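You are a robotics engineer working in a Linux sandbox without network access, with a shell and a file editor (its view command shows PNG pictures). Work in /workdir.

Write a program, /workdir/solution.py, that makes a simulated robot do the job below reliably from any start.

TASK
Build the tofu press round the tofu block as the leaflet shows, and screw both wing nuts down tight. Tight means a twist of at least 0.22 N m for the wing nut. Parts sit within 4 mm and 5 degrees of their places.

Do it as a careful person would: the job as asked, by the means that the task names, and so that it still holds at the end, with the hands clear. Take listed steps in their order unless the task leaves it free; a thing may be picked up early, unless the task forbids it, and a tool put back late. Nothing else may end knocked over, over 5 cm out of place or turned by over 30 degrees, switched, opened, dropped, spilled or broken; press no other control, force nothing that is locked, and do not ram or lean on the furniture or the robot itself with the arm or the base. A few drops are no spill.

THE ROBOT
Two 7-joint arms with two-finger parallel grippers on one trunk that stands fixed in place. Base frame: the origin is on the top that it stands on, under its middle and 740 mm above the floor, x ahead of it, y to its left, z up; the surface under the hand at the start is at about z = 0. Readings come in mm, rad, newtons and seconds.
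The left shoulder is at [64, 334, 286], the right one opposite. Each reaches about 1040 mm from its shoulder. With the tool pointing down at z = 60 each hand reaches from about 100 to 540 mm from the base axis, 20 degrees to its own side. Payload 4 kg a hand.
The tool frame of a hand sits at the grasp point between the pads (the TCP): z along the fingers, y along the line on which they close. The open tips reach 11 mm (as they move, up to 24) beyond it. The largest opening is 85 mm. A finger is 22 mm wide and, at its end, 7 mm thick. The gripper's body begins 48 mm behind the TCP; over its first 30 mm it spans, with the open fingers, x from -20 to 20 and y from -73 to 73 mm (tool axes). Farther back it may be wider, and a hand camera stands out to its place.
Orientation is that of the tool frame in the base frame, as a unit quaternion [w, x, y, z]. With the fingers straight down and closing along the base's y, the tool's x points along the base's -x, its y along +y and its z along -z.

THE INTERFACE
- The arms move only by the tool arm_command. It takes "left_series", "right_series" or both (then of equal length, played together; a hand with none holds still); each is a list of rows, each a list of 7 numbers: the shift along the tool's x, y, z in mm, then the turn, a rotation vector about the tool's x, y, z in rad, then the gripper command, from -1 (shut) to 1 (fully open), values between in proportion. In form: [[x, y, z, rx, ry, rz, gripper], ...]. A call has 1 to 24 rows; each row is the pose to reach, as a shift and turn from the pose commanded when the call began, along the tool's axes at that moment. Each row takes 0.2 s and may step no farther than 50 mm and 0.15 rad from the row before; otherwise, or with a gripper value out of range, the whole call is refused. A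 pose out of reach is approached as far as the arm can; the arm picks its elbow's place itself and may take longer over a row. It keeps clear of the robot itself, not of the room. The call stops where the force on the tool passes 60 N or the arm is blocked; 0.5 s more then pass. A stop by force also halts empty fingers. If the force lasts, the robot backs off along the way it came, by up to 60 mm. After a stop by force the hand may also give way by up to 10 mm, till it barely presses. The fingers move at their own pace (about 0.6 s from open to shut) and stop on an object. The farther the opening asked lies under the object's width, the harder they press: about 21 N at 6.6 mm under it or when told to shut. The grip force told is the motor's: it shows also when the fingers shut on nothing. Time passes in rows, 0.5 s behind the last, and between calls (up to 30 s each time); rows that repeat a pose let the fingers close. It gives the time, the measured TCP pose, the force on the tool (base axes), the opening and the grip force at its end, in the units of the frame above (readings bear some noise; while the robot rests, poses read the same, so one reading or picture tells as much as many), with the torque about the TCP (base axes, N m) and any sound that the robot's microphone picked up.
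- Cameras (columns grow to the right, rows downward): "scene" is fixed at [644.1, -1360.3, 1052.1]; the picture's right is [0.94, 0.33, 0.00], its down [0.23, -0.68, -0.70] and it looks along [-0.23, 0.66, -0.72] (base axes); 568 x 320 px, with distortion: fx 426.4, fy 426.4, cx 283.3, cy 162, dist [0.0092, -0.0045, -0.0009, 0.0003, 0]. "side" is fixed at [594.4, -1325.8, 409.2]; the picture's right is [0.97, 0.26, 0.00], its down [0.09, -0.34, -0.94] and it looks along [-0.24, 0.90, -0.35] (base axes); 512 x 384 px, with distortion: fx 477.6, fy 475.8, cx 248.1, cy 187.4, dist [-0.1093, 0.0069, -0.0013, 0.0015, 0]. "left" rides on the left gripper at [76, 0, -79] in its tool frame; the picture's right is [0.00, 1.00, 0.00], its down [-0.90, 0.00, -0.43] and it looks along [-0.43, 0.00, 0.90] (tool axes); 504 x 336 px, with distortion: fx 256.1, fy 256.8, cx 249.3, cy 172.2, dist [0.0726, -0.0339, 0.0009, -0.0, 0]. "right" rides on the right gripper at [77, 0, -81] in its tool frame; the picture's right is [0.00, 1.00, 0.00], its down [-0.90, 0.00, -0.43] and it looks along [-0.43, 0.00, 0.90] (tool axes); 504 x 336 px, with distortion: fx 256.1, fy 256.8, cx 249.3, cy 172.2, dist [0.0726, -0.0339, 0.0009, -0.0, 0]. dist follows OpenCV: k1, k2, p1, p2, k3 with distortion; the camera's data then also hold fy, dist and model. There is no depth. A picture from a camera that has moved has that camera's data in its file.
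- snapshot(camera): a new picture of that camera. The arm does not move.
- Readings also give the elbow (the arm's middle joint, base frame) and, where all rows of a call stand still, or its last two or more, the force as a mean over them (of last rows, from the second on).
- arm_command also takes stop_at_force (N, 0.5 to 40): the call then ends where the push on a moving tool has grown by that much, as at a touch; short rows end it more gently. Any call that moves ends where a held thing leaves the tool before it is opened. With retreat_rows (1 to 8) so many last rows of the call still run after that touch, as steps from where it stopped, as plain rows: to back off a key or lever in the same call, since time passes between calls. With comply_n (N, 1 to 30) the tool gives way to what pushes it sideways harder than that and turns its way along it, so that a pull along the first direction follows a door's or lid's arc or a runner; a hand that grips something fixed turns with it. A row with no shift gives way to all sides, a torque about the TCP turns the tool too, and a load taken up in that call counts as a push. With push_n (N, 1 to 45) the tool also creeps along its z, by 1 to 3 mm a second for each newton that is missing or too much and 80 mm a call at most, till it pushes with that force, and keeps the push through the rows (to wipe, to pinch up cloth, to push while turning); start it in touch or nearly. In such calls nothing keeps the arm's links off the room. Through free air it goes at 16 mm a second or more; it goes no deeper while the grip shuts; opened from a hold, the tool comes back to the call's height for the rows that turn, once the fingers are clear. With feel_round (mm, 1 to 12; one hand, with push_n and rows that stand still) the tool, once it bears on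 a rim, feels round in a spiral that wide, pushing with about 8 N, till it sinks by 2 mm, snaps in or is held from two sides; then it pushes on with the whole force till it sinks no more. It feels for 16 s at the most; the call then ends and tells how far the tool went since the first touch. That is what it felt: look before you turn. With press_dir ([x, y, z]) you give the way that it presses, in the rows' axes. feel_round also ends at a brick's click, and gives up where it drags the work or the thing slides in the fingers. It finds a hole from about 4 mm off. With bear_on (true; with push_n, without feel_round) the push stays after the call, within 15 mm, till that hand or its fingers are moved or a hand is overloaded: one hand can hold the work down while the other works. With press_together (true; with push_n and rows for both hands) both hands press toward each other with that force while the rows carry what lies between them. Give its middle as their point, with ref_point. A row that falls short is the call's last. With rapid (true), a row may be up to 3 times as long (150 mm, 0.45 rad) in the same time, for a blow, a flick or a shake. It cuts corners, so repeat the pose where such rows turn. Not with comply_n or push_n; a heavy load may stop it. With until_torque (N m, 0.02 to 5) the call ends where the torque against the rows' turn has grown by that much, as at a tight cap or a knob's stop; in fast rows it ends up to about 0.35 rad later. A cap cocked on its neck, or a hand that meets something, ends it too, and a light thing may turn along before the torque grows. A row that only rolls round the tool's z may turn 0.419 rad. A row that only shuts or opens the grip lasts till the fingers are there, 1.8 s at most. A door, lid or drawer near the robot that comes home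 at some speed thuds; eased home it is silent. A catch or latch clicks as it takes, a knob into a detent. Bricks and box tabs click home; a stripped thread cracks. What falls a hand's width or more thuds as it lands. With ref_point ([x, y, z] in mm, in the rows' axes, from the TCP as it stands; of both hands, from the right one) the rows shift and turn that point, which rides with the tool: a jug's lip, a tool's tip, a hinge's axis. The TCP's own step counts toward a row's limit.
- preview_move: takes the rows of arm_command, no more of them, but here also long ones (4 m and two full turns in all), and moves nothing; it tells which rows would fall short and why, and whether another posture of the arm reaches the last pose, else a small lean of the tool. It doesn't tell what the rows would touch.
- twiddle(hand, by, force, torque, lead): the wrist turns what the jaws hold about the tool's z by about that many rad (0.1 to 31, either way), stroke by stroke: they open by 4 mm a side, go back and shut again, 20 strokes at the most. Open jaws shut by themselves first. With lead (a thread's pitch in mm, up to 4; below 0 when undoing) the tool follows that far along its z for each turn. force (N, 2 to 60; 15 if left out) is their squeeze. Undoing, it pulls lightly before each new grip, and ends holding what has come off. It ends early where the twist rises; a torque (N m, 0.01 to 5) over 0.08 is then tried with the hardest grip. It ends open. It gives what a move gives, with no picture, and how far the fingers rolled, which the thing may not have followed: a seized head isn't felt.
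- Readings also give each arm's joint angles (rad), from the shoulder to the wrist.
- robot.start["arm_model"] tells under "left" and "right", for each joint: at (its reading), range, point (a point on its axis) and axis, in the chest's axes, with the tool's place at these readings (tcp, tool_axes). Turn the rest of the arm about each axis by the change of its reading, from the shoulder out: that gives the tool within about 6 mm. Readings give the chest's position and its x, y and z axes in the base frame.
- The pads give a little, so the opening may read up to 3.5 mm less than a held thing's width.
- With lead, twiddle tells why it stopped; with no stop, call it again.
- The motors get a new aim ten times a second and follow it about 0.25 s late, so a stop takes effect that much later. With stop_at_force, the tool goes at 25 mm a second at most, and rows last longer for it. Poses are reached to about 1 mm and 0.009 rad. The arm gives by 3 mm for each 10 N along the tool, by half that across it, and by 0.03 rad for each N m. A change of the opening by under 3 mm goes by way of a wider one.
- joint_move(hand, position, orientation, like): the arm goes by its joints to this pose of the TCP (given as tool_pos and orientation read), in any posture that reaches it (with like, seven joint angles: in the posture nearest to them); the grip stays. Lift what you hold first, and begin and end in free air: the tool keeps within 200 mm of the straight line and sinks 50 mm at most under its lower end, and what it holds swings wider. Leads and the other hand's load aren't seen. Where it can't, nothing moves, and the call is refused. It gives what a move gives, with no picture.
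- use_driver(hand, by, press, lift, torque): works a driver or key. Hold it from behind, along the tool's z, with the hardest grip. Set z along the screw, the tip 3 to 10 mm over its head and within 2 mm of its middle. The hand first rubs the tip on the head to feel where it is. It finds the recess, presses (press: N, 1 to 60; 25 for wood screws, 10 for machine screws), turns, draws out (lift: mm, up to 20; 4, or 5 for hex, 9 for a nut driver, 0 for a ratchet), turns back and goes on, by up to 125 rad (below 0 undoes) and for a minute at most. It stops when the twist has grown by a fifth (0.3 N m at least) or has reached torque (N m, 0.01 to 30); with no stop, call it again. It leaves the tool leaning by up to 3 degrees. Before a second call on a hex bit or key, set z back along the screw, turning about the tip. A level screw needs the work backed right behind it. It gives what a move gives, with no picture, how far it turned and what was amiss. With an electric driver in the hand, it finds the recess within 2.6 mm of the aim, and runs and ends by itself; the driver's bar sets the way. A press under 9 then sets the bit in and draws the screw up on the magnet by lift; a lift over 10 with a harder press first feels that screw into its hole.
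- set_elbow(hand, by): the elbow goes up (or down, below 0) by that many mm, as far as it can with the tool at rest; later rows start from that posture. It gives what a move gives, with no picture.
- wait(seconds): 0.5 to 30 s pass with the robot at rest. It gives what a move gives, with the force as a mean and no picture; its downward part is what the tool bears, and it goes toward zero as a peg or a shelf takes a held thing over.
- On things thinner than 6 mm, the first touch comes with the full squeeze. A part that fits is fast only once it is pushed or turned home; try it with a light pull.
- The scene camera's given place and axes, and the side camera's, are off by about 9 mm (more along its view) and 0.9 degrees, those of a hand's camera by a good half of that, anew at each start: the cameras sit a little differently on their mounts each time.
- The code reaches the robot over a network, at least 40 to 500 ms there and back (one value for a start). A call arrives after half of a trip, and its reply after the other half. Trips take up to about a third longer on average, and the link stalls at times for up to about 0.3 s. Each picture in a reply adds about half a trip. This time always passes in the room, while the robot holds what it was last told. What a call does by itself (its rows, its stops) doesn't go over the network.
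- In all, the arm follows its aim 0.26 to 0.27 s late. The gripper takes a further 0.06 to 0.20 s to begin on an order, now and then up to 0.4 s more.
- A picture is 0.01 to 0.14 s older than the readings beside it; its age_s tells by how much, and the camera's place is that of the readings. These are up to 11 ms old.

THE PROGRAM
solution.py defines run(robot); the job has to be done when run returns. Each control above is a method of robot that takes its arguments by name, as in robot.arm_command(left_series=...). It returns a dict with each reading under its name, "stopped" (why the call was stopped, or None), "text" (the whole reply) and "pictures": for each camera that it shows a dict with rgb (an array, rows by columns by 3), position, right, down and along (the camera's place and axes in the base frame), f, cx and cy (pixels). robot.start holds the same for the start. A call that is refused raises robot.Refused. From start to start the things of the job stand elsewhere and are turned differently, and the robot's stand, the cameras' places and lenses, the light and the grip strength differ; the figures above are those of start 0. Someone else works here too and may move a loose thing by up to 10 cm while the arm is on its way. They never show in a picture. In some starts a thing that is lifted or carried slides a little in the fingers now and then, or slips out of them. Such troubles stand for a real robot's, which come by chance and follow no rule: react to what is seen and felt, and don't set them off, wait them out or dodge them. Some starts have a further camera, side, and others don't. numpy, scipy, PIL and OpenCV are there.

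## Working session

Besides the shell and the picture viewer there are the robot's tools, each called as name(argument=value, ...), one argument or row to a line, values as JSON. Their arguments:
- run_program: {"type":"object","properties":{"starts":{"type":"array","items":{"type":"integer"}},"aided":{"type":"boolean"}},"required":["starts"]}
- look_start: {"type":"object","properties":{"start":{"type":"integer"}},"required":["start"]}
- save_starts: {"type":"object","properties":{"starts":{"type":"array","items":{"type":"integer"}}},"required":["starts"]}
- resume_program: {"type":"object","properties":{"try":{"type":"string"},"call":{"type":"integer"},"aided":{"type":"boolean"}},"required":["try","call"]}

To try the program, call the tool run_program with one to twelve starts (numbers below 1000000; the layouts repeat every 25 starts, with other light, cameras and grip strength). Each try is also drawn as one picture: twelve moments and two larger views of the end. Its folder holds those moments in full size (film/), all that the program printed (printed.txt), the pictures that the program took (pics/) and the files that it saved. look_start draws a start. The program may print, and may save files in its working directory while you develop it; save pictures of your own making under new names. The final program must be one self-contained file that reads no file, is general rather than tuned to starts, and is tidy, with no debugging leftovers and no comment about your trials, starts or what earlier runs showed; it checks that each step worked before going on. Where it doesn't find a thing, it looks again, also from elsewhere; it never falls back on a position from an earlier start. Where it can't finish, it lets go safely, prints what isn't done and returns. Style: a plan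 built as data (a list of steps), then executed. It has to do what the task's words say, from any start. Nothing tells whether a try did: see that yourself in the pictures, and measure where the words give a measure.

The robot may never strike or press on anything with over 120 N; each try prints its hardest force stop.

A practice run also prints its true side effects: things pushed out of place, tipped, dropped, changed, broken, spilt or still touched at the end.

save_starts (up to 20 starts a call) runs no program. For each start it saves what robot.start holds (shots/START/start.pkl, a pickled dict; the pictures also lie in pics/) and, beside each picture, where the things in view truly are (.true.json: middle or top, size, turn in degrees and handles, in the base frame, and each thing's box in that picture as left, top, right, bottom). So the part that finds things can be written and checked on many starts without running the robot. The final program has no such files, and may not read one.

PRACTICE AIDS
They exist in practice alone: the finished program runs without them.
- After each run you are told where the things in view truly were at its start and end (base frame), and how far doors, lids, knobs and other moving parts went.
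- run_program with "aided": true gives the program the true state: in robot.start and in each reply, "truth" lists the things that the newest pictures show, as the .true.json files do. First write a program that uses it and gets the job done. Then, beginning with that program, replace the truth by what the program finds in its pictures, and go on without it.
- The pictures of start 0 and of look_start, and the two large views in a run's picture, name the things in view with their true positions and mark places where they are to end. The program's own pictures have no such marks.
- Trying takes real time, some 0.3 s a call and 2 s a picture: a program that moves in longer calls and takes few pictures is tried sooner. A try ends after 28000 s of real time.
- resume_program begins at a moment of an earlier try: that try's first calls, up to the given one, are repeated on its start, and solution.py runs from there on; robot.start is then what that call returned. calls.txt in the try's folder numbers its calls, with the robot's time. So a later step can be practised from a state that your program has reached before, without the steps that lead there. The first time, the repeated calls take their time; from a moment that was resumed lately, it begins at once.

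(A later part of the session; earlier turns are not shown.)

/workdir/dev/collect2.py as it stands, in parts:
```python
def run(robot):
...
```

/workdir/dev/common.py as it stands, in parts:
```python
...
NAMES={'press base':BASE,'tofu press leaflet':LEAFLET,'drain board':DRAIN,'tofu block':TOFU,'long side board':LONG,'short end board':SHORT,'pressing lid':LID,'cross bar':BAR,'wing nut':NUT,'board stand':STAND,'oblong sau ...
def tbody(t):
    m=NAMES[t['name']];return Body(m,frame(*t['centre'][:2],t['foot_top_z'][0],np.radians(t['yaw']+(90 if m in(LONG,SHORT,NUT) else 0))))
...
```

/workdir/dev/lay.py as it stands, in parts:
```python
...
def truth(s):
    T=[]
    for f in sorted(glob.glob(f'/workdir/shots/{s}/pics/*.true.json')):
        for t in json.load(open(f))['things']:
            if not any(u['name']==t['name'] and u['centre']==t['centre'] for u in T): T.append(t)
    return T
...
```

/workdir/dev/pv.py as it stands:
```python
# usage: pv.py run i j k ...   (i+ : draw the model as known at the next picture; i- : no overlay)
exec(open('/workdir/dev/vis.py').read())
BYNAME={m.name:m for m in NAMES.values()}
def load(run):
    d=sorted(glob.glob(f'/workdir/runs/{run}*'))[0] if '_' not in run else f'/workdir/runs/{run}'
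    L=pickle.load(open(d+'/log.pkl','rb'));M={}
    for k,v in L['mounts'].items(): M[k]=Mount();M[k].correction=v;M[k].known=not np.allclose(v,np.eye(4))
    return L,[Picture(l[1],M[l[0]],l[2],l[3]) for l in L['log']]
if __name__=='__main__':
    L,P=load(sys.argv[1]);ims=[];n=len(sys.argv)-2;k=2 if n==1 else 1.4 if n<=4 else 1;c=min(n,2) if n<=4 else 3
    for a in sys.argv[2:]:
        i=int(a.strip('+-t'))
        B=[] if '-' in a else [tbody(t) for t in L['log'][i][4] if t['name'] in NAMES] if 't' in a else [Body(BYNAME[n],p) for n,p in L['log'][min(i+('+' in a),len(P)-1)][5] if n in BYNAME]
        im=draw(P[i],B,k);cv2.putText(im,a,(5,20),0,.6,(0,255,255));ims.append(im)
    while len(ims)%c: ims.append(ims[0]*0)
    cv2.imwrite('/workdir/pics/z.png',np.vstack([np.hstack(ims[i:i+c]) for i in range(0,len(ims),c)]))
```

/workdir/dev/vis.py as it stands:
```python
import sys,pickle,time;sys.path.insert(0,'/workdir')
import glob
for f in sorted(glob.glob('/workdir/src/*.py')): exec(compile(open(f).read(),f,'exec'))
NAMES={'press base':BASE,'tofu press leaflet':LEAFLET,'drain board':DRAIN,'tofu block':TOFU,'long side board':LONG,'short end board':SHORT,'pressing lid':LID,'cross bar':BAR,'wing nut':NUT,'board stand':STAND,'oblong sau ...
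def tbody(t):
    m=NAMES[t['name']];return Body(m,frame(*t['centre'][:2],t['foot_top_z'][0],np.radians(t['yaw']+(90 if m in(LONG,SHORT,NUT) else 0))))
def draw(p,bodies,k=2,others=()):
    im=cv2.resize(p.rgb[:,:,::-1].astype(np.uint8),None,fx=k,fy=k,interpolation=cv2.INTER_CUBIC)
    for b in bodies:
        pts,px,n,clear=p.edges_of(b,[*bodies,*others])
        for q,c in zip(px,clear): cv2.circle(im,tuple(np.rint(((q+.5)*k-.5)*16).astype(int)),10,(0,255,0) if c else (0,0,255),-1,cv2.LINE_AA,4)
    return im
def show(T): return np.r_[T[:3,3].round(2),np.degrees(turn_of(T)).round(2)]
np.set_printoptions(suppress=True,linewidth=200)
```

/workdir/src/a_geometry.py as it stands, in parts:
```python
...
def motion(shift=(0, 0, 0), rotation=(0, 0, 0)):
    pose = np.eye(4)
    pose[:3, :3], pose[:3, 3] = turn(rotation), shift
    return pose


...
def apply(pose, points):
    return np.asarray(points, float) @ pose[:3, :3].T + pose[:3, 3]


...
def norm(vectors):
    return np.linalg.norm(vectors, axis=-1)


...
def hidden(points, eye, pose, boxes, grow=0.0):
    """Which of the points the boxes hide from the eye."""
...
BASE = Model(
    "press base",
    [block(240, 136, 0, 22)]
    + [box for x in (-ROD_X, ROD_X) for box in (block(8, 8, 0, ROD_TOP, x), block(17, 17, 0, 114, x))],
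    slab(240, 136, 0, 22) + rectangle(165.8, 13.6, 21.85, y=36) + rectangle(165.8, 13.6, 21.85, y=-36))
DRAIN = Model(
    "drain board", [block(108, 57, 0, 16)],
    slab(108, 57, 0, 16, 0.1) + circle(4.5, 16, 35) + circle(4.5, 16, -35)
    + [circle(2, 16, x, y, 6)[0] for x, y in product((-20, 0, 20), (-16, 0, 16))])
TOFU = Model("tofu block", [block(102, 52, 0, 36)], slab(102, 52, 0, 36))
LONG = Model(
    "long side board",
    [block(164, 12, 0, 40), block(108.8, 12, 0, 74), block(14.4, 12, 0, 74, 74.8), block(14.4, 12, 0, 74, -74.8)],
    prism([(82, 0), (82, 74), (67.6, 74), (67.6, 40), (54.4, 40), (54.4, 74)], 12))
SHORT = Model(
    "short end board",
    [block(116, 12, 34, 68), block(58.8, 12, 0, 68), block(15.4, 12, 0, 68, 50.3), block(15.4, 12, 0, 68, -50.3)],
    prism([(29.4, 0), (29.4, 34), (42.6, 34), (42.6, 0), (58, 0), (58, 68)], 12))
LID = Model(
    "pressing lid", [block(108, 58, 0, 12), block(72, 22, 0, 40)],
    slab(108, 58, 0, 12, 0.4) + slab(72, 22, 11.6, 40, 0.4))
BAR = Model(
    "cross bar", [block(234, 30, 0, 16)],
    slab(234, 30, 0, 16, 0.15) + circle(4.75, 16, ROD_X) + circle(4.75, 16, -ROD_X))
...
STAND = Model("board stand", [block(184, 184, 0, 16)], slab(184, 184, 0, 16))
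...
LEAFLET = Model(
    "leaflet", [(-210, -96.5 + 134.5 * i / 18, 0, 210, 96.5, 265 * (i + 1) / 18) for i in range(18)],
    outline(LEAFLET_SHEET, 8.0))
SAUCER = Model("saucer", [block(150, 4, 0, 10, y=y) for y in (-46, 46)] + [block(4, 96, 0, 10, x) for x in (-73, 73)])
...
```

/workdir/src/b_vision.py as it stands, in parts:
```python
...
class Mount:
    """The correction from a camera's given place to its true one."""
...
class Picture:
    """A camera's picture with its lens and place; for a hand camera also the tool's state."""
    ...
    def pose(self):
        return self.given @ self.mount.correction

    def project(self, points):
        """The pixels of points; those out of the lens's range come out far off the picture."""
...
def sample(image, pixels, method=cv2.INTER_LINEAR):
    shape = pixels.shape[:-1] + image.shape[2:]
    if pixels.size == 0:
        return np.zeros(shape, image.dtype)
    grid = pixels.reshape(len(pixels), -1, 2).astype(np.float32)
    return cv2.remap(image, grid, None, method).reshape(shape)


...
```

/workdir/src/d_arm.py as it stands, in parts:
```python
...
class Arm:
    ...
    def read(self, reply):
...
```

run_program(
  starts=[1,2,4,6,8,10,12,15,18,21,22,24],
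  aided=true,
)

```text
start 1: the program ran to its end; ended at 29 s after 16 calls; force stops 0; side effects: none; picture: runs/020_start1/film.png
truly, at the start (base frame, mm): drain board middle [276.0, 12.0, 8.0], turned -154.0 degrees; tofu block middle [631.0, -668.0, 18.0], turned 43.0 degrees; long side board middle [582.0, -382.0, 43.0], turned 48.0 degrees; long side board middle [614.0, -346.0, 43.0], turned 48.0 degrees; short end board middle [517.0, -452.0, 40.0], turned 48.0 degrees; short end board middle [550.0, -417.0, 40.0], turned 48.0 degrees; pressing lid middle [232.0, -302.0, 20.0], turned 48.0 degrees; cross bar middle [274.0, -129.0, 8.0], turned 50.0 degrees; wing nut middle [285.0, -406.0, 11.0], turned -89.0 degrees; wing nut middle [174.0, -262.0, 11.0], turned -119.0 degrees; oblong saucer middle [528.0, -675.0, 5.0], turned 80.0 degrees; board stand middle [566.0, -399.0, 8.0], turned -42.0 degrees; press base middle [403.0, -233.0, 71.0], turned -45.0 degrees; tofu press leaflet middle [656.0, -128.0, 133.0], turned -50.0 degrees
truly, at the end (base frame, mm): drain board middle [276.0, 12.0, 8.0], turned -154.0 degrees; tofu block middle [631.0, -668.0, 18.0], turned 43.0 degrees; long side board middle [582.0, -382.0, 43.0], turned 48.0 degrees; long side board middle [614.0, -346.0, 43.0], turned 48.0 degrees; short end board middle [517.0, -452.0, 40.0], turned 48.0 degrees; short end board middle [550.0, -417.0, 40.0], turned 48.0 degrees; pressing lid middle [232.0, -302.0, 20.0], turned 48.0 degrees; cross bar middle [274.0, -129.0, 8.0], turned 50.0 degrees; wing nut middle [285.0, -406.0, 11.0], turned -89.0 degrees; wing nut middle [174.0, -262.0, 11.0], turned -119.0 degrees; oblong saucer middle [528.0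, -675.0, 5.0], turned 80.0 degrees

start 2: the program ran to its end; ended at 33 s after 16 calls; force stops 0; side effects: none; picture: runs/020_start2/film.png
truly, at the start (base frame, mm): drain board middle [280.0, 259.0, 8.0], turned -161.0 degrees; tofu block middle [350.0, -562.0, 22.0], turned -19.0 degrees; long side board middle [366.0, -351.0, 43.0], turned -4.0 degrees; long side board middle [413.0, -355.0, 43.0], turned -4.0 degrees; short end board middle [270.0, -344.0, 40.0], turned -4.0 degrees; short end board middle [318.0, -348.0, 40.0], turned -4.0 degrees; pressing lid middle [186.0, -337.0, 20.0], turned -94.0 degrees; cross bar middle [339.0, 115.0, 8.0], turned 10.0 degrees; wing nut middle [196.0, -151.0, 11.0], turned -129.0 degrees; wing nut middle [217.0, 4.0, 11.0], turned -166.0 degrees; tofu press leaflet middle [580.0, -64.0, 133.0], turned -92.0 degrees; oblong saucer middle [350.0, -562.0, 5.0], turned -16.0 degrees; press base middle [370.0, -100.0, 71.0], turned -90.0 degrees; board stand middle [342.0, -349.0, 8.0], turned -94.0 degrees
truly, at the end (base frame, mm): drain board middle [280.0, 259.0, 8.0], turned -161.0 degrees; tofu block middle [350.0, -562.0, 22.0], turned -19.0 degrees; long side board middle [366.0, -351.0, 43.0], turned -4.0 degrees; long side board middle [413.0, -355.0, 43.0], turned -4.0 degrees; short end board middle [270.0, -344.0, 40.0], turned -4.0 degrees; short end board middle [318.0, -348.0, 40.0], turned -4.0 degrees; pressing lid middle [186.0, -337.0, 20.0], turned -94.0 degrees; cross bar middle [339.0, 115.0, 8.0], turned 10.0 degrees; wing nut middle [196.0, -151.0, 11.0], turned -129.0 degrees; wing nut middle [217.0, 4.0, 11.0], turned -166.0 degrees; oblong saucer middle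 [350.0, -562.0, 5.0], turned -16.0 degrees

start 4: the program ran to its end; ended at 33 s after 16 calls; force stops 0; side effects: none; picture: runs/020_start4/film.png
truly, at the start (base frame, mm): drain board middle [399.0, 252.0, 8.0], turned 120.0 degrees; tofu block middle [544.0, -383.0, 18.0], turned 67.0 degrees; long side board middle [342.0, -337.0, 43.0], turned -1.0 degrees; long side board middle [390.0, -338.0, 43.0], turned -1.0 degrees; short end board middle [246.0, -335.0, 40.0], turned -1.0 degrees; short end board middle [294.0, -336.0, 40.0], turned -1.0 degrees; pressing lid middle [248.0, -124.0, 20.0], turned -89.0 degrees; cross bar middle [296.0, 114.0, 8.0], turned 2.0 degrees; wing nut middle [120.0, 9.0, 11.0], turned -170.0 degrees; wing nut middle [171.0, -293.0, 11.0], turned 131.0 degrees; tofu press leaflet middle [584.0, -25.0, 133.0], turned -91.0 degrees; board stand middle [318.0, -336.0, 8.0], turned -91.0 degrees; oblong saucer middle [310.0, -515.0, 5.0], turned 0.0 degrees; press base middle [370.0, -100.0, 71.0], turned -90.0 degrees
truly, at the end (base frame, mm): drain board middle [399.0, 252.0, 8.0], turned 120.0 degrees; tofu block middle [544.0, -383.0, 18.0], turned 67.0 degrees; long side board middle [342.0, -337.0, 43.0], turned -1.0 degrees; long side board middle [390.0, -338.0, 43.0], turned -1.0 degrees; short end board middle [246.0, -335.0, 40.0], turned -1.0 degrees; short end board middle [294.0, -336.0, 40.0], turned -1.0 degrees; pressing lid middle [248.0, -124.0, 20.0], turned -89.0 degrees; cross bar middle [296.0, 114.0, 8.0], turned 2.0 degrees; wing nut middle [120.0, 9.0, 11.0], turned -170.0 degrees; wing nut middle [171.0, -293.0, 11.0], turned 131.0 degrees; board stand middle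 [318.0, -336.0, 8.0], turned -91.0 degrees; oblong saucer middle [310.0, -515.0, 5.0], turned 0.0 degrees

start 6: the program ran to its end; ended at 40 s after 16 calls; force stops 0; side effects: none; picture: runs/020_start6/film.png
truly, at the start (base frame, mm): drain board middle [425.0, 310.0, 8.0], turned -147.0 degrees; tofu block middle [427.0, -437.0, 22.0], turned 19.0 degrees; long side board middle [335.0, -244.0, 43.0], turned -4.0 degrees; long side board middle [383.0, -248.0, 43.0], turned -4.0 degrees; short end board middle [239.0, -238.0, 40.0], turned -4.0 degrees; short end board middle [287.0, -241.0, 40.0], turned -4.0 degrees; pressing lid middle [233.0, -65.0, 20.0], turned 89.0 degrees; cross bar middle [348.0, 192.0, 8.0], turned -7.0 degrees; wing nut middle [107.0, 11.0, 11.0], turned -21.0 degrees; wing nut middle [78.0, 65.0, 11.0], turned -164.0 degrees; tofu press leaflet middle [633.0, -106.0, 133.0], turned -93.0 degrees; oblong saucer middle [427.0, -437.0, 5.0], turned 22.0 degrees; board stand middle [311.0, -243.0, 8.0], turned -94.0 degrees; press base middle [370.0, 0.0, 71.0], turned -90.0 degrees
truly, at the end (base frame, mm): drain board middle [425.0, 310.0, 8.0], turned -147.0 degrees; tofu block middle [427.0, -437.0, 22.0], turned 19.0 degrees; long side board middle [335.0, -244.0, 43.0], turned -4.0 degrees; long side board middle [383.0, -248.0, 43.0], turned -4.0 degrees; short end board middle [239.0, -238.0, 40.0], turned -4.0 degrees; short end board middle [287.0, -241.0, 40.0], turned -4.0 degrees; pressing lid middle [233.0, -65.0, 20.0], turned 89.0 degrees; cross bar middle [348.0, 192.0, 8.0], turned -7.0 degrees; wing nut middle [107.0, 11.0, 11.0], turned -21.0 degrees; wing nut middle [78.0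, 65.0, 11.0], turned -164.0 degrees; tofu press leaflet middle [633.0, -106.0, 133.0], turned -93.0 degrees; oblong saucer middle [427.0, -437.0, 5.0], turned 22.0 degrees; board stand middle [311.0, -243.0, 8.0], turned -94.0 degrees

start 8: the program ran to its end; ended at 30 s after 16 calls; force stops 0; side effects: none; picture: runs/020_start8/film.png
truly, at the start (base frame, mm): drain board middle [112.0, 78.0, 8.0], turned -74.0 degrees; tofu block middle [394.0, -510.0, 18.0], turned -50.0 degrees; long side board middle [560.0, -271.0, 43.0], turned 55.0 degrees; long side board middle [588.0, -231.0, 43.0], turned 55.0 degrees; short end board middle [505.0, -349.0, 40.0], turned 55.0 degrees; short end board middle [533.0, -310.0, 40.0], turned 55.0 degrees; pressing lid middle [268.0, -361.0, 20.0], turned -59.0 degrees; cross bar middle [200.0, -25.0, 8.0], turned 44.0 degrees; wing nut middle [176.0, -143.0, 11.0], turned 9.0 degrees; wing nut middle [288.0, -243.0, 11.0], turned -89.0 degrees; tofu press leaflet middle [527.0, 92.0, 133.0], turned -37.0 degrees; press base middle [368.0, -127.0, 71.0], turned -45.0 degrees; board stand middle [546.0, -290.0, 8.0], turned -35.0 degrees; oblong saucer middle [619.0, -463.0, 5.0], turned 45.0 degrees
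truly, at the end (base frame, mm): drain board middle [112.0, 78.0, 8.0], turned -74.0 degrees; tofu block middle [394.0, -510.0, 18.0], turned -50.0 degrees; long side board middle [560.0, -271.0, 43.0], turned 55.0 degrees; long side board middle [588.0, -231.0, 43.0], turned 55.0 degrees; short end board middle [505.0, -349.0, 40.0], turned 55.0 degrees; short end board middle [533.0, -310.0, 40.0], turned 55.0 degrees; pressing lid middle [268.0, -361.0, 20.0], turned -59.0 degrees; cross bar middle [200.0, -25.0, 8.0], turned 44.0 degrees; wing nut middle [176.0, -143.0, 11.0], turned 9.0 degrees; wing nut middle [288.0, -243.0, 11.0], turned -89.0 degrees

start 10: the program ran to its end; ended at 32 s after 16 calls; force stops 0; side effects: none; picture: runs/020_start10/film.png
truly, at the start (base frame, mm): drain board middle [239.0, 39.0, 8.0], turned 50.0 degrees; tofu block middle [734.0, -558.0, 22.0], turned 59.0 degrees; long side board middle [585.0, -410.0, 43.0], turned 46.0 degrees; long side board middle [618.0, -375.0, 43.0], turned 46.0 degrees; short end board middle [518.0, -479.0, 40.0], turned 46.0 degrees; short end board middle [551.0, -444.0, 40.0], turned 46.0 degrees; pressing lid middle [341.0, -489.0, 20.0], turned 121.0 degrees; cross bar middle [281.0, -111.0, 8.0], turned 48.0 degrees; wing nut middle [165.0, -224.0, 11.0], turned 81.0 degrees; wing nut middle [242.0, -347.0, 11.0], turned 63.0 degrees; tofu press leaflet middle [640.0, -110.0, 133.0], turned -44.0 degrees; board stand middle [568.0, -427.0, 8.0], turned -44.0 degrees; press base middle [403.0, -233.0, 71.0], turned -45.0 degrees; oblong saucer middle [734.0, -558.0, 5.0], turned 62.0 degrees
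truly, at the end (base frame, mm): drain board middle [239.0, 39.0, 8.0], turned 50.0 degrees; tofu block middle [734.0, -558.0, 22.0], turned 59.0 degrees; long side board middle [585.0, -410.0, 43.0], turned 46.0 degrees; long side board middle [618.0, -375.0, 43.0], turned 46.0 degrees; short end board middle [518.0, -479.0, 40.0], turned 46.0 degrees; short end board middle [551.0, -444.0, 40.0], turned 46.0 degrees; pressing lid middle [341.0, -489.0, 20.0], turned 121.0 degrees; cross bar middle [281.0, -111.0, 8.0], turned 48.0 degrees; wing nut middle [165.0, -224.0, 11.0], turned 81.0 degrees; wing nut middle [242.0, -347.0, 11.0], turned 63.0 degrees

start 12: the program ran to its end; ended at 120 s after 53 calls; force stops 0; side effects: none; picture: runs/020_start12/film.png
truly, at the start (base frame, mm): drain board middle [164.0, -47.0, 8.0], turned 25.0 degrees; tofu block middle [273.0, -583.0, 18.0], turned -111.0 degrees; long side board middle [559.0, -425.0, 43.0], turned 45.0 degrees; long side board middle [593.0, -391.0, 43.0], turned 45.0 degrees; short end board middle [491.0, -493.0, 40.0], turned 45.0 degrees; short end board middle [525.0, -459.0, 40.0], turned 45.0 degrees; pressing lid middle [225.0, -454.0, 20.0], turned 57.0 degrees; cross bar middle [195.0, -184.0, 8.0], turned 50.0 degrees; wing nut middle [443.0, -259.0, 11.0], turned 147.0 degrees; wing nut middle [155.0, -341.0, 11.0], turned -5.0 degrees; tofu press leaflet middle [534.0, -117.0, 133.0], turned -40.0 degrees; board stand middle [542.0, -442.0, 8.0], turned -45.0 degrees; press base middle [332.0, -304.0, 71.0], turned -45.0 degrees; oblong saucer middle [583.0, -640.0, 5.0], turned 45.0 degrees
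truly, at the end (base frame, mm): drain board middle [164.0, -47.0, 8.0], turned 25.0 degrees; tofu block middle [273.0, -583.0, 18.0], turned -111.0 degrees; long side board middle [559.0, -425.0, 43.0], turned 45.0 degrees; long side board middle [593.0, -391.0, 43.0], turned 45.0 degrees; short end board middle [491.0, -493.0, 40.0], turned 45.0 degrees; short end board middle [525.0, -459.0, 40.0], turned 45.0 degrees; pressing lid middle [225.0, -454.0, 20.0], turned 57.0 degrees; cross bar middle [195.0, -184.0, 8.0], turned 50.0 degrees; wing nut middle [443.0, -259.0, 11.0], turned 147.0 degrees; wing nut middle [155.0, -341.0, 11.0], turned -5.0 degrees; press base middle [332.0, -304.0, 71.0], turned -45.0 degrees; board stand middle [542.0, -442.0, 8.0], turned -45.0 degrees

start 15: the program ran to its end; ended at 36 s after 16 calls; force stops 0; side effects: none; picture: runs/020_start15/film.png
truly, at the start (base frame, mm): drain board middle [695.0, 160.0, 8.0], turned -38.0 degrees; tofu block middle [204.0, 79.0, 22.0], turned -90.0 degrees; long side board middle [408.0, -38.0, 43.0], turned -82.0 degrees; long side board middle [415.0, -85.0, 43.0], turned -82.0 degrees; short end board middle [396.0, 57.0, 40.0], turned -82.0 degrees; short end board middle [402.0, 10.0, 40.0], turned -82.0 degrees; pressing lid middle [534.0, 216.0, 20.0], turned -41.0 degrees; cross bar middle [838.0, 15.0, 8.0], turned -72.0 degrees; wing nut middle [841.0, 189.0, 11.0], turned 166.0 degrees; wing nut middle [598.0, 97.0, 11.0], turned -124.0 degrees; board stand middle [405.0, -14.0, 8.0], turned -172.0 degrees; tofu press leaflet middle [682.0, -254.0, 133.0], turned 178.0 degrees; oblong saucer middle [204.0, 79.0, 5.0], turned -87.0 degrees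; press base middle [650.0, -20.0, 71.0], turned -180.0 degrees
truly, at the end (base frame, mm): drain board middle [695.0, 160.0, 8.0], turned -38.0 degrees; tofu block middle [204.0, 79.0, 22.0], turned -90.0 degrees; long side board middle [408.0, -38.0, 43.0], turned -82.0 degrees; long side board middle [415.0, -85.0, 43.0], turned -82.0 degrees; short end board middle [396.0, 57.0, 40.0], turned -82.0 degrees; short end board middle [402.0, 10.0, 40.0], turned -82.0 degrees; pressing lid middle [534.0, 216.0, 20.0], turned -41.0 degrees; cross bar middle [838.0, 15.0, 8.0], turned -72.0 degrees; wing nut middle [841.0, 189.0, 11.0], turned 166.0 degrees; wing nut middle [598.0, 97.0, 11.0], turned -124.0 degrees; tofu press leaflet middle [682.0, -254.0, 133.0], turned 178.0 degrees; board stand middle [405.0, -14.0, 8.0], turned -172.0 degrees

start 18: the program ran to its end; ended at 31 s after 16 calls; force stops 0; side effects: none; picture: runs/020_start18/film.png
truly, at the start (base frame, mm): drain board middle [96.0, -69.0, 8.0], turned -32.0 degrees; tofu block middle [664.0, -610.0, 22.0], turned -115.0 degrees; long side board middle [564.0, -403.0, 43.0], turned 48.0 degrees; long side board middle [596.0, -367.0, 43.0], turned 48.0 degrees; short end board middle [499.0, -474.0, 40.0], turned 48.0 degrees; short end board middle [531.0, -438.0, 40.0], turned 48.0 degrees; pressing lid middle [175.0, -382.0, 20.0], turned -35.0 degrees; cross bar middle [256.0, -127.0, 8.0], turned 34.0 degrees; wing nut middle [344.0, -516.0, 11.0], turned 65.0 degrees; wing nut middle [542.0, -186.0, 11.0], turned 91.0 degrees; tofu press leaflet middle [615.0, -56.0, 133.0], turned -47.0 degrees; board stand middle [547.0, -421.0, 8.0], turned -42.0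 degrees; press base middle [403.0, -233.0, 71.0], turned -45.0 degrees; oblong saucer middle [651.0, -623.0, 5.0], turned 64.0 degrees
truly, at the end (base frame, mm): drain board middle [96.0, -69.0, 8.0], turned -32.0 degrees; tofu block middle [664.0, -610.0, 22.0], turned -115.0 degrees; long side board middle [564.0, -403.0, 43.0], turned 48.0 degrees; long side board middle [596.0, -367.0, 43.0], turned 48.0 degrees; short end board middle [499.0, -474.0, 40.0], turned 48.0 degrees; short end board middle [531.0, -438.0, 40.0], turned 48.0 degrees; pressing lid middle [175.0, -382.0, 20.0], turned -35.0 degrees; cross bar middle [256.0, -127.0, 8.0], turned 34.0 degrees; wing nut middle [344.0, -516.0, 11.0], turned 65.0 degrees; wing nut middle [542.0, -186.0, 11.0], turned 91.0 degrees; board stand middle [547.0, -421.0, 8.0], turned -42.0 degrees

start 21: the program ran to its end; ended at 31 s after 16 calls; force stops 0; side effects: none; picture: runs/020_start21/film.png
truly, at the start (base frame, mm): drain board middle [145.0, 116.0, 8.0], turned -3.0 degrees; tofu block middle [381.0, -432.0, 18.0], turned -32.0 degrees; long side board middle [546.0, -290.0, 43.0], turned 46.0 degrees; long side board middle [579.0, -256.0, 43.0], turned 46.0 degrees; short end board middle [479.0, -359.0, 40.0], turned 46.0 degrees; short end board middle [512.0, -325.0, 40.0], turned 46.0 degrees; pressing lid middle [275.0, -309.0, 20.0], turned 67.0 degrees; cross bar middle [194.0, -51.0, 8.0], turned -140.0 degrees; wing nut middle [208.0, -146.0, 11.0], turned -76.0 degrees; wing nut middle [135.0, -187.0, 11.0], turned -131.0 degrees; tofu press leaflet middle [579.0, -30.0, 133.0], turned -48.0 degrees; oblong saucer middle [619.0, -463.0, 5.0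], turned 45.0 degrees; press base middle [368.0, -127.0, 71.0], turned -45.0 degrees; board stand middle [529.0, -307.0, 8.0], turned -44.0 degrees
truly, at the end (base frame, mm): drain board middle [145.0, 116.0, 8.0], turned -3.0 degrees; tofu block middle [381.0, -432.0, 18.0], turned -32.0 degrees; long side board middle [546.0, -290.0, 43.0], turned 46.0 degrees; long side board middle [579.0, -256.0, 43.0], turned 46.0 degrees; short end board middle [479.0, -359.0, 40.0], turned 46.0 degrees; short end board middle [512.0, -325.0, 40.0], turned 46.0 degrees; pressing lid middle [275.0, -309.0, 20.0], turned 67.0 degrees; cross bar middle [194.0, -51.0, 8.0], turned -140.0 degrees; wing nut middle [208.0, -146.0, 11.0], turned -76.0 degrees; wing nut middle [135.0, -187.0, 11.0], turned -131.0 degrees; oblong saucer middle [619.0, -463.0, 5.0], turned 45.0 degrees

start 22: the program ran to its end; ended at 32 s after 16 calls; force stops 0; side effects: none; picture: runs/020_start22/film.png
truly, at the start (base frame, mm): drain board middle [248.0, 68.0, 8.0], turned 31.0 degrees; tofu block middle [709.0, -486.0, 22.0], turned 70.0 degrees; long side board middle [545.0, -359.0, 43.0], turned 42.0 degrees; long side board middle [581.0, -327.0, 43.0], turned 42.0 degrees; short end board middle [474.0, -424.0, 40.0], turned 42.0 degrees; short end board middle [510.0, -391.0, 40.0], turned 42.0 degrees; pressing lid middle [168.0, -194.0, 20.0], turned 154.0 degrees; cross bar middle [210.0, -116.0, 8.0], turned -47.0 degrees; wing nut middle [377.0, -301.0, 11.0], turned 92.0 degrees; wing nut middle [346.0, -410.0, 11.0], turned -153.0 degrees; board stand middle [528.0, -375.0, 8.0], turned -48.0 degrees; oblong saucer middle [709.0, -486.0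, 5.0], turned 73.0 degrees; tofu press leaflet middle [621.0, 22.0, 133.0], turned -45.0 degrees; press base middle [403.0, -163.0, 71.0], turned -45.0 degrees
truly, at the end (base frame, mm): drain board middle [248.0, 68.0, 8.0], turned 31.0 degrees; tofu block middle [709.0, -486.0, 22.0], turned 70.0 degrees; long side board middle [545.0, -359.0, 43.0], turned 42.0 degrees; long side board middle [581.0, -327.0, 43.0], turned 42.0 degrees; short end board middle [474.0, -424.0, 40.0], turned 42.0 degrees; short end board middle [510.0, -391.0, 40.0], turned 42.0 degrees; pressing lid middle [168.0, -194.0, 20.0], turned 154.0 degrees; cross bar middle [210.0, -116.0, 8.0], turned -47.0 degrees; wing nut middle [377.0, -301.0, 11.0], turned 92.0 degrees; wing nut middle [346.0, -410.0, 11.0], turned -153.0 degrees; board stand middle [528.0, -375.0, 8.0], turned -48.0 degrees

start 24: the program ran to its end; ended at 32 s after 16 calls; force stops 0; side effects: none; picture: runs/020_start24/film.png
truly, at the start (base frame, mm): drain board middle [162.0, 20.0, 8.0], turned -130.0 degrees; tofu block middle [585.0, -535.0, 22.0], turned 67.0 degrees; long side board middle [505.0, -320.0, 43.0], turned 44.0 degrees; long side board middle [540.0, -287.0, 43.0], turned 44.0 degrees; short end board middle [437.0, -387.0, 40.0], turned 44.0 degrees; short end board middle [471.0, -353.0, 40.0], turned 44.0 degrees; pressing lid middle [256.0, -231.0, 20.0], turned -90.0 degrees; cross bar middle [233.0, -26.0, 8.0], turned -137.0 degrees; wing nut middle [88.0, -95.0, 11.0], turned 74.0 degrees; wing nut middle [114.0, -202.0, 11.0], turned 144.0 degrees; tofu press leaflet middle [506.0, 89.0, 133.0], turned -42.0 degrees; press base middle [368.0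, -127.0, 71.0], turned -45.0 degrees; board stand middle [488.0, -337.0, 8.0], turned -46.0 degrees; oblong saucer middle [585.0, -535.0, 5.0], turned 70.0 degrees
truly, at the end (base frame, mm): drain board middle [162.0, 20.0, 8.0], turned -130.0 degrees; tofu block middle [585.0, -535.0, 22.0], turned 67.0 degrees; long side board middle [505.0, -320.0, 43.0], turned 44.0 degrees; long side board middle [540.0, -287.0, 43.0], turned 44.0 degrees; short end board middle [437.0, -387.0, 40.0], turned 44.0 degrees; short end board middle [471.0, -353.0, 40.0], turned 44.0 degrees; pressing lid middle [256.0, -231.0, 20.0], turned -90.0 degrees; cross bar middle [233.0, -26.0, 8.0], turned -137.0 degrees; wing nut middle [88.0, -95.0, 11.0], turned 74.0 degrees; wing nut middle [114.0, -202.0, 11.0], turned 144.0 degrees; board stand middle [488.0, -337.0, 8.0], turned -46.0 degrees; oblong saucer middle [585.0, -535.0, 5.0], turned 70.0 degrees
```

```bash
cd /workdir; grep -v 'top\|True' runs/020_*/notes.txt | cut -c1-170
```

```text
runs/020_start1/notes.txt:16 p3 Traceback (most recent call last):
runs/020_start1/notes.txt:  File "solution.py", line 1080, in run
runs/020_start1/notes.txt:    base=room.base=[b for b in room.things if b.model is BASE][0]
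runs/020_start1/notes.txt:                   ~~~~~~~~~~~~~~~~~~~~~~~~~~~~~~~~~~~~~~~~~~~^^^
runs/020_start1/notes.txt:IndexError: list index out of range
runs/020_start1/notes.txt:
runs/020_start10/notes.txt:16 p3 Traceback (most recent call last):
runs/020_start10/notes.txt:  File "solution.py", line 1080, in run
runs/020_start10/notes.txt:    base=room.base=[b for b in room.things if b.model is BASE][0]
runs/020_start10/notes.txt:                   ~~~~~~~~~~~~~~~~~~~~~~~~~~~~~~~~~~~~~~~~~~~^^^
runs/020_start10/notes.txt:IndexError: list index out of range
runs/020_start10/notes.txt:
runs/020_start12/notes.txt:30 p10 mount right [ -0.03   1.59 -10.04  -0.49   0.17  -0.12] [ 331.57 -304.13    0.      0.      0.    -44.95]
runs/020_start15/notes.txt:16 p3 Traceback (most recent call last):
runs/020_start15/notes.txt:  File "solution.py", line 1080, in run
runs/020_start15/notes.txt:    base=room.base=[b for b in room.things if b.model is BASE][0]
runs/020_start15/notes.txt:                   ~~~~~~~~~~~~~~~~~~~~~~~~~~~~~~~~~~~~~~~~~~~^^^
runs/020_start15/notes.txt:IndexError: list index out of range
runs/020_start15/notes.txt:
runs/020_start18/notes.txt:16 p3 Traceback (most recent call last):
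runs/020_start18/notes.txt:  File "solution.py", line 1080, in run
runs/020_start18/notes.txt:    base=room.base=[b for b in room.things if b.model is BASE][0]
runs/020_start18/notes.txt:                   ~~~~~~~~~~~~~~~~~~~~~~~~~~~~~~~~~~~~~~~~~~~^^^
runs/020_start18/notes.txt:IndexError: list index out of range
runs/020_start18/notes.txt:
runs/020_start2/notes.txt:16 p3 Traceback (most recent call last):
runs/020_start2/notes.txt:  File "solution.py", line 1080, in run
runs/020_start2/notes.txt:    base=room.base=[b for b in room.things if b.model is BASE][0]
runs/020_start2/notes.txt:                   ~~~~~~~~~~~~~~~~~~~~~~~~~~~~~~~~~~~~~~~~~~~^^^
runs/020_start2/notes.txt:IndexError: list index out of range
runs/020_start2/notes.txt:
runs/020_start21/notes.txt:16 p3 Traceback (most recent call last):
runs/020_start21/notes.txt:  File "solution.py", line 1080, in run
runs/020_start21/notes.txt:    base=room.base=[b for b in room.things if b.model is BASE][0]
runs/020_start21/notes.txt:                   ~~~~~~~~~~~~~~~~~~~~~~~~~~~~~~~~~~~~~~~~~~~^^^
runs/020_start21/notes.txt:IndexError: list index out of range
runs/020_start21/notes.txt:
runs/020_start22/notes.txt:16 p3 Traceback (most recent call last):
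runs/020_start22/notes.txt:  File "solution.py", line 1080, in run
runs/020_start22/notes.txt:    base=room.base=[b for b in room.things if b.model is BASE][0]
runs/020_start22/notes.txt:                   ~~~~~~~~~~~~~~~~~~~~~~~~~~~~~~~~~~~~~~~~~~~^^^
runs/020_start22/notes.txt:IndexError: list index out of range
runs/020_start22/notes.txt:
runs/020_start24/notes.txt:16 p3 Traceback (most recent call last):
runs/020_start24/notes.txt:  File "solution.py", line 1080, in run
runs/020_start24/notes.txt:    base=room.base=[b for b in room.things if b.model is BASE][0]
runs/020_start24/notes.txt:                   ~~~~~~~~~~~~~~~~~~~~~~~~~~~~~~~~~~~~~~~~~~~^^^
runs/020_start24/notes.txt:IndexError: list index out of range
runs/020_start24/notes.txt:
runs/020_start4/notes.txt:16 p3 Traceback (most recent call last):
runs/020_start4/notes.txt:  File "solution.py", line 1080, in run
runs/020_start4/notes.txt:    base=room.base=[b for b in room.things if b.model is BASE][0]
runs/020_start4/notes.txt:                   ~~~~~~~~~~~~~~~~~~~~~~~~~~~~~~~~~~~~~~~~~~~^^^
runs/020_start4/notes.txt:IndexError: list index out of range
runs/020_start4/notes.txt:
runs/020_start6/notes.txt:16 p3 Traceback (most recent call last):
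runs/020_start6/notes.txt:  File "solution.py", line 1080, in run
runs/020_start6/notes.txt:    base=room.base=[b for b in room.things if b.model is BASE][0]
runs/020_start6/notes.txt:                   ~~~~~~~~~~~~~~~~~~~~~~~~~~~~~~~~~~~~~~~~~~~^^^
runs/020_start6/notes.txt:IndexError: list index out of range
runs/020_start6/notes.txt:
runs/020_start8/notes.txt:16 p3 Traceback (most recent call last):
runs/020_start8/notes.txt:  File "solution.py", line 1080, in run
runs/020_start8/notes.txt:    base=room.base=[b for b in room.things if b.model is BASE][0]
runs/020_start8/notes.txt:                   ~~~~~~~~~~~~~~~~~~~~~~~~~~~~~~~~~~~~~~~~~~~^^^
runs/020_start8/notes.txt:IndexError: list index out of range
runs/020_start8/notes.txt:
```

```bash
cd /workdir && cat > dev/pan.py <<'EOF'
exec(open('/workdir/dev/pv.py').read().split("if __name__")[0])
rows=[]
for r in sys.argv[1:]:
    L,P=load(r);print(r,[t['name'][:5] for t in L['truth']],[l[2][:3,3].round() for l in L['log']][:1],[len(l[4]) for l in L['log']])
    rows.append(np.hstack([draw(p,[],.7) for p in P[:4]]))
cv2.imwrite('pics/z.png',np.vstack(rows))
EOF
python3 dev/pan.py 020_start1 020_start2 020_start15; cat runs/020_start1/notes.txt | head -4
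```

```text
020_start1 ['drain', 'tofu ', 'long ', 'long ', 'short', 'short', 'press', 'cross', 'wing ', 'wing ', 'oblon'] [array([ 422., -597.,  410.])] [11, 11, 11, 11]
020_start2 ['drain', 'tofu ', 'long ', 'long ', 'short', 'short', 'press', 'cross', 'wing ', 'wing ', 'oblon'] [array([ 434., -580.,  410.])] [11, 11, 11, 11]
020_start15 ['drain', 'tofu ', 'long ', 'long ', 'short', 'short', 'press', 'cross', 'wing ', 'wing ', 'tofu ', 'board'] [array([ 434., -150.,  411.])] [12, 12, 12, 12]
1 p-1 top [ 441.3 -609.6  340. ] [-0.429  0.389  0.326  1.279 -0.122  1.491 -2.4  ] [-0.63702227  0.3854307   0.          1.2723807   0.00041412  1.48092589 -2.50472493]
1 p-1 True
3 p-1 top [372.9 -49.1 340. ] [ 0.894  0.435  0.026  1.192 -0.01   1.515  2.271] [ 0.8791671   0.43552959  0.          1.19119845 -0.0000313   1.51490528  2.26275154]
3 p-1 True
```

View /workdir/pics/z.png

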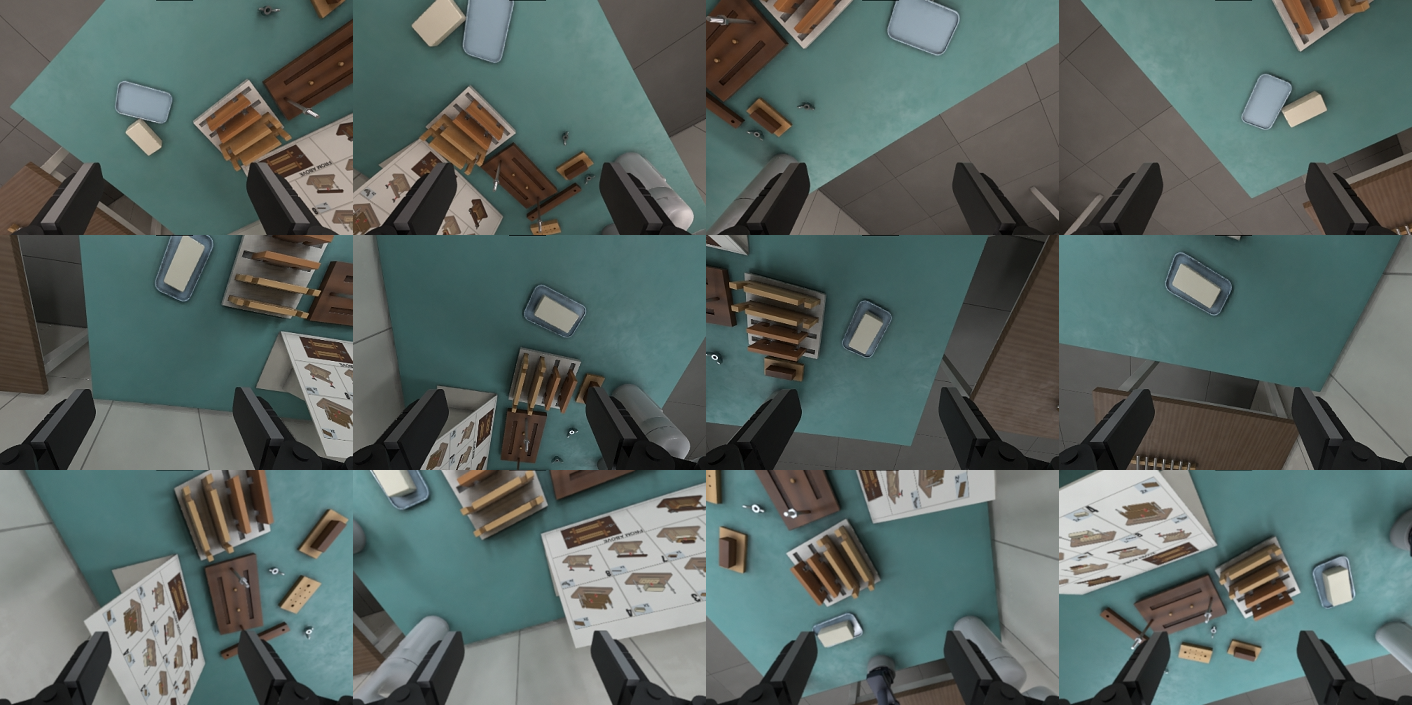

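```bash
cd /workdir
cat > dev/data.py <<'EOF'
exec(open('/workdir/dev/pv.py').read().split("if __name__")[0])
sys.path.insert(0,'/workdir/dev');from lay import truth
import os
def layout(run): return [tbody(t) for t in truth(int(run.split('start')[1])%25) if t['name'] in NAMES]
def runs(*pre): return [os.path.basename(d) for p in pre for d in sorted(glob.glob(f'/workdir/runs/{p}*')) if os.path.exists(d+'/log.pkl')]
EOF
cat > dev/col.py <<'EOF'
exec(open('/workdir/dev/data.py').read())
S={}
def add(p,B):
    for b in B:
        G={BASE:[('base',[(x,y,22) for x in(-70,0,70) for y in(-55,-15,15,55)])],DRAIN:[('drain',[(x,y,16) for x in(-45,-10,10,45) for y in(-20,8,20)])],
           TOFU:[('tofu',[(x,y,36) for x in(-35,0,35) for y in(-12,0,12)])],LID:[('plate',[(x,y,12) for x in(-45,-20,0,20,45) for y in(-21,21)]),('handle',[(x,0,40) for x in(-25,-12,0,12,25)])],
           BAR:[('bar',[(x,0,16) for x in range(-80,81,20)])],STAND:[('stand',[(x,y,16) for x in(-80,0,80) for y in(-86,-48,0,48,86)])],SAUCER:[('saucer',[(x,y,4) for x in(-50,0,50) for y in(-34,34)])],
           LEAFLET:[('paper',[(x,-96.5+134.5*f-5,265*f+12) for x in range(-190,200,30) for f in(.1,.3,.5,.7,.9)])],LONG:[('long',[(x,0,74) for x in range(-40,41,10)])],SHORT:[('short',[(x,0,68) for x in range(-40,41,10)])]}.get(b.model,[])
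        for n,pts in G:
            w=apply(b.pose,pts)+(0,0,.3);px=p.project(w);k=sample(p.unblocked,px,0)>0
            for o in B: k&=~hidden(w,p.pose[:3,3],o.pose,o.model.boxes)
            if k.sum()>=4 and norm(w[0]-p.pose[:3,3])<650: S.setdefault(n,[]).append(np.median(sample(p.tones,px[k]),0))
for r in runs('012','013','014','015','020'):
    L,P=load(r)
    for p,l in list(zip(P,L['log']))[:10]:
        if 'truth' in L: add(p,layout(r))
for s in range(30):
    d=pickle.load(open(f'shots/{s}/start.pkl','rb'))
    for c in('left','right'):
        T=motion(d[c+'_tool_pos'],Rotation.from_quat(np.roll(d[c+'_orientation'],-1)).as_rotvec());add(Picture(d['pictures'][c],Mount(),T,85),layout(f'start{s}'))
for n,v in S.items(): print(n,len(v),*[np.percentile(np.array(v)[:,i],(3,15,50,85,97)).round(2) for i in range(3)])
EOF
python3 dev/col.py
```

```text
tofu 80 [0.34 0.36 0.37 0.39 0.4 ] [0.06 0.07 0.07 0.08 0.09] [0.23 0.34 0.42 0.49 0.53]
long 200 [0.35 0.51 0.56 0.59 0.62] [0.18 0.27 0.33 0.36 0.38] [-0.57 -0.14  0.13  0.23  0.3 ]
short 212 [0.56 0.63 0.68 0.73 0.76] [0.21 0.27 0.36 0.43 0.47] [-0.72 -0.37 -0.15  0.06  0.14]
plate 91 [0.48 0.52 0.55 0.58 0.61] [0.22 0.24 0.28 0.33 0.36] [-0.62 -0.35 -0.14  0.04  0.16]
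handle 74 [0.38 0.52 0.58 0.66 0.7 ] [0.04 0.07 0.12 0.22 0.26] [-0.86 -0.74 -0.45 -0.21 -0.05]
stand 158 [0.34 0.36 0.38 0.4  0.46] [0.01 0.02 0.03 0.05 0.09] [-0.23  0.02  0.15  0.26  0.37]
saucer 60 [0.17 0.18 0.19 0.21 0.23] [-0.12 -0.11 -0.1  -0.09 -0.07] [-0.23 -0.09  0.13  0.23  0.33]
drain 60 [0.45 0.51 0.55 0.57 0.58] [0.27 0.3  0.33 0.35 0.35] [-0.02  0.07  0.19  0.23  0.27]
bar 57 [0.55 0.59 0.65 0.68 0.72] [0.09 0.12 0.22 0.27 0.29] [-0.82 -0.63 -0.41 -0.23 -0.15]
paper 108 [0.29 0.33 0.35 0.38 0.54] [-0.01  0.01  0.02  0.02  0.11] [-0.26  0.15  0.36  0.46  0.54]
base 128 [0.54 0.6  0.65 0.69 0.7 ] [0.1  0.14 0.2  0.25 0.28] [-0.88 -0.74 -0.54 -0.41 -0.29]
```

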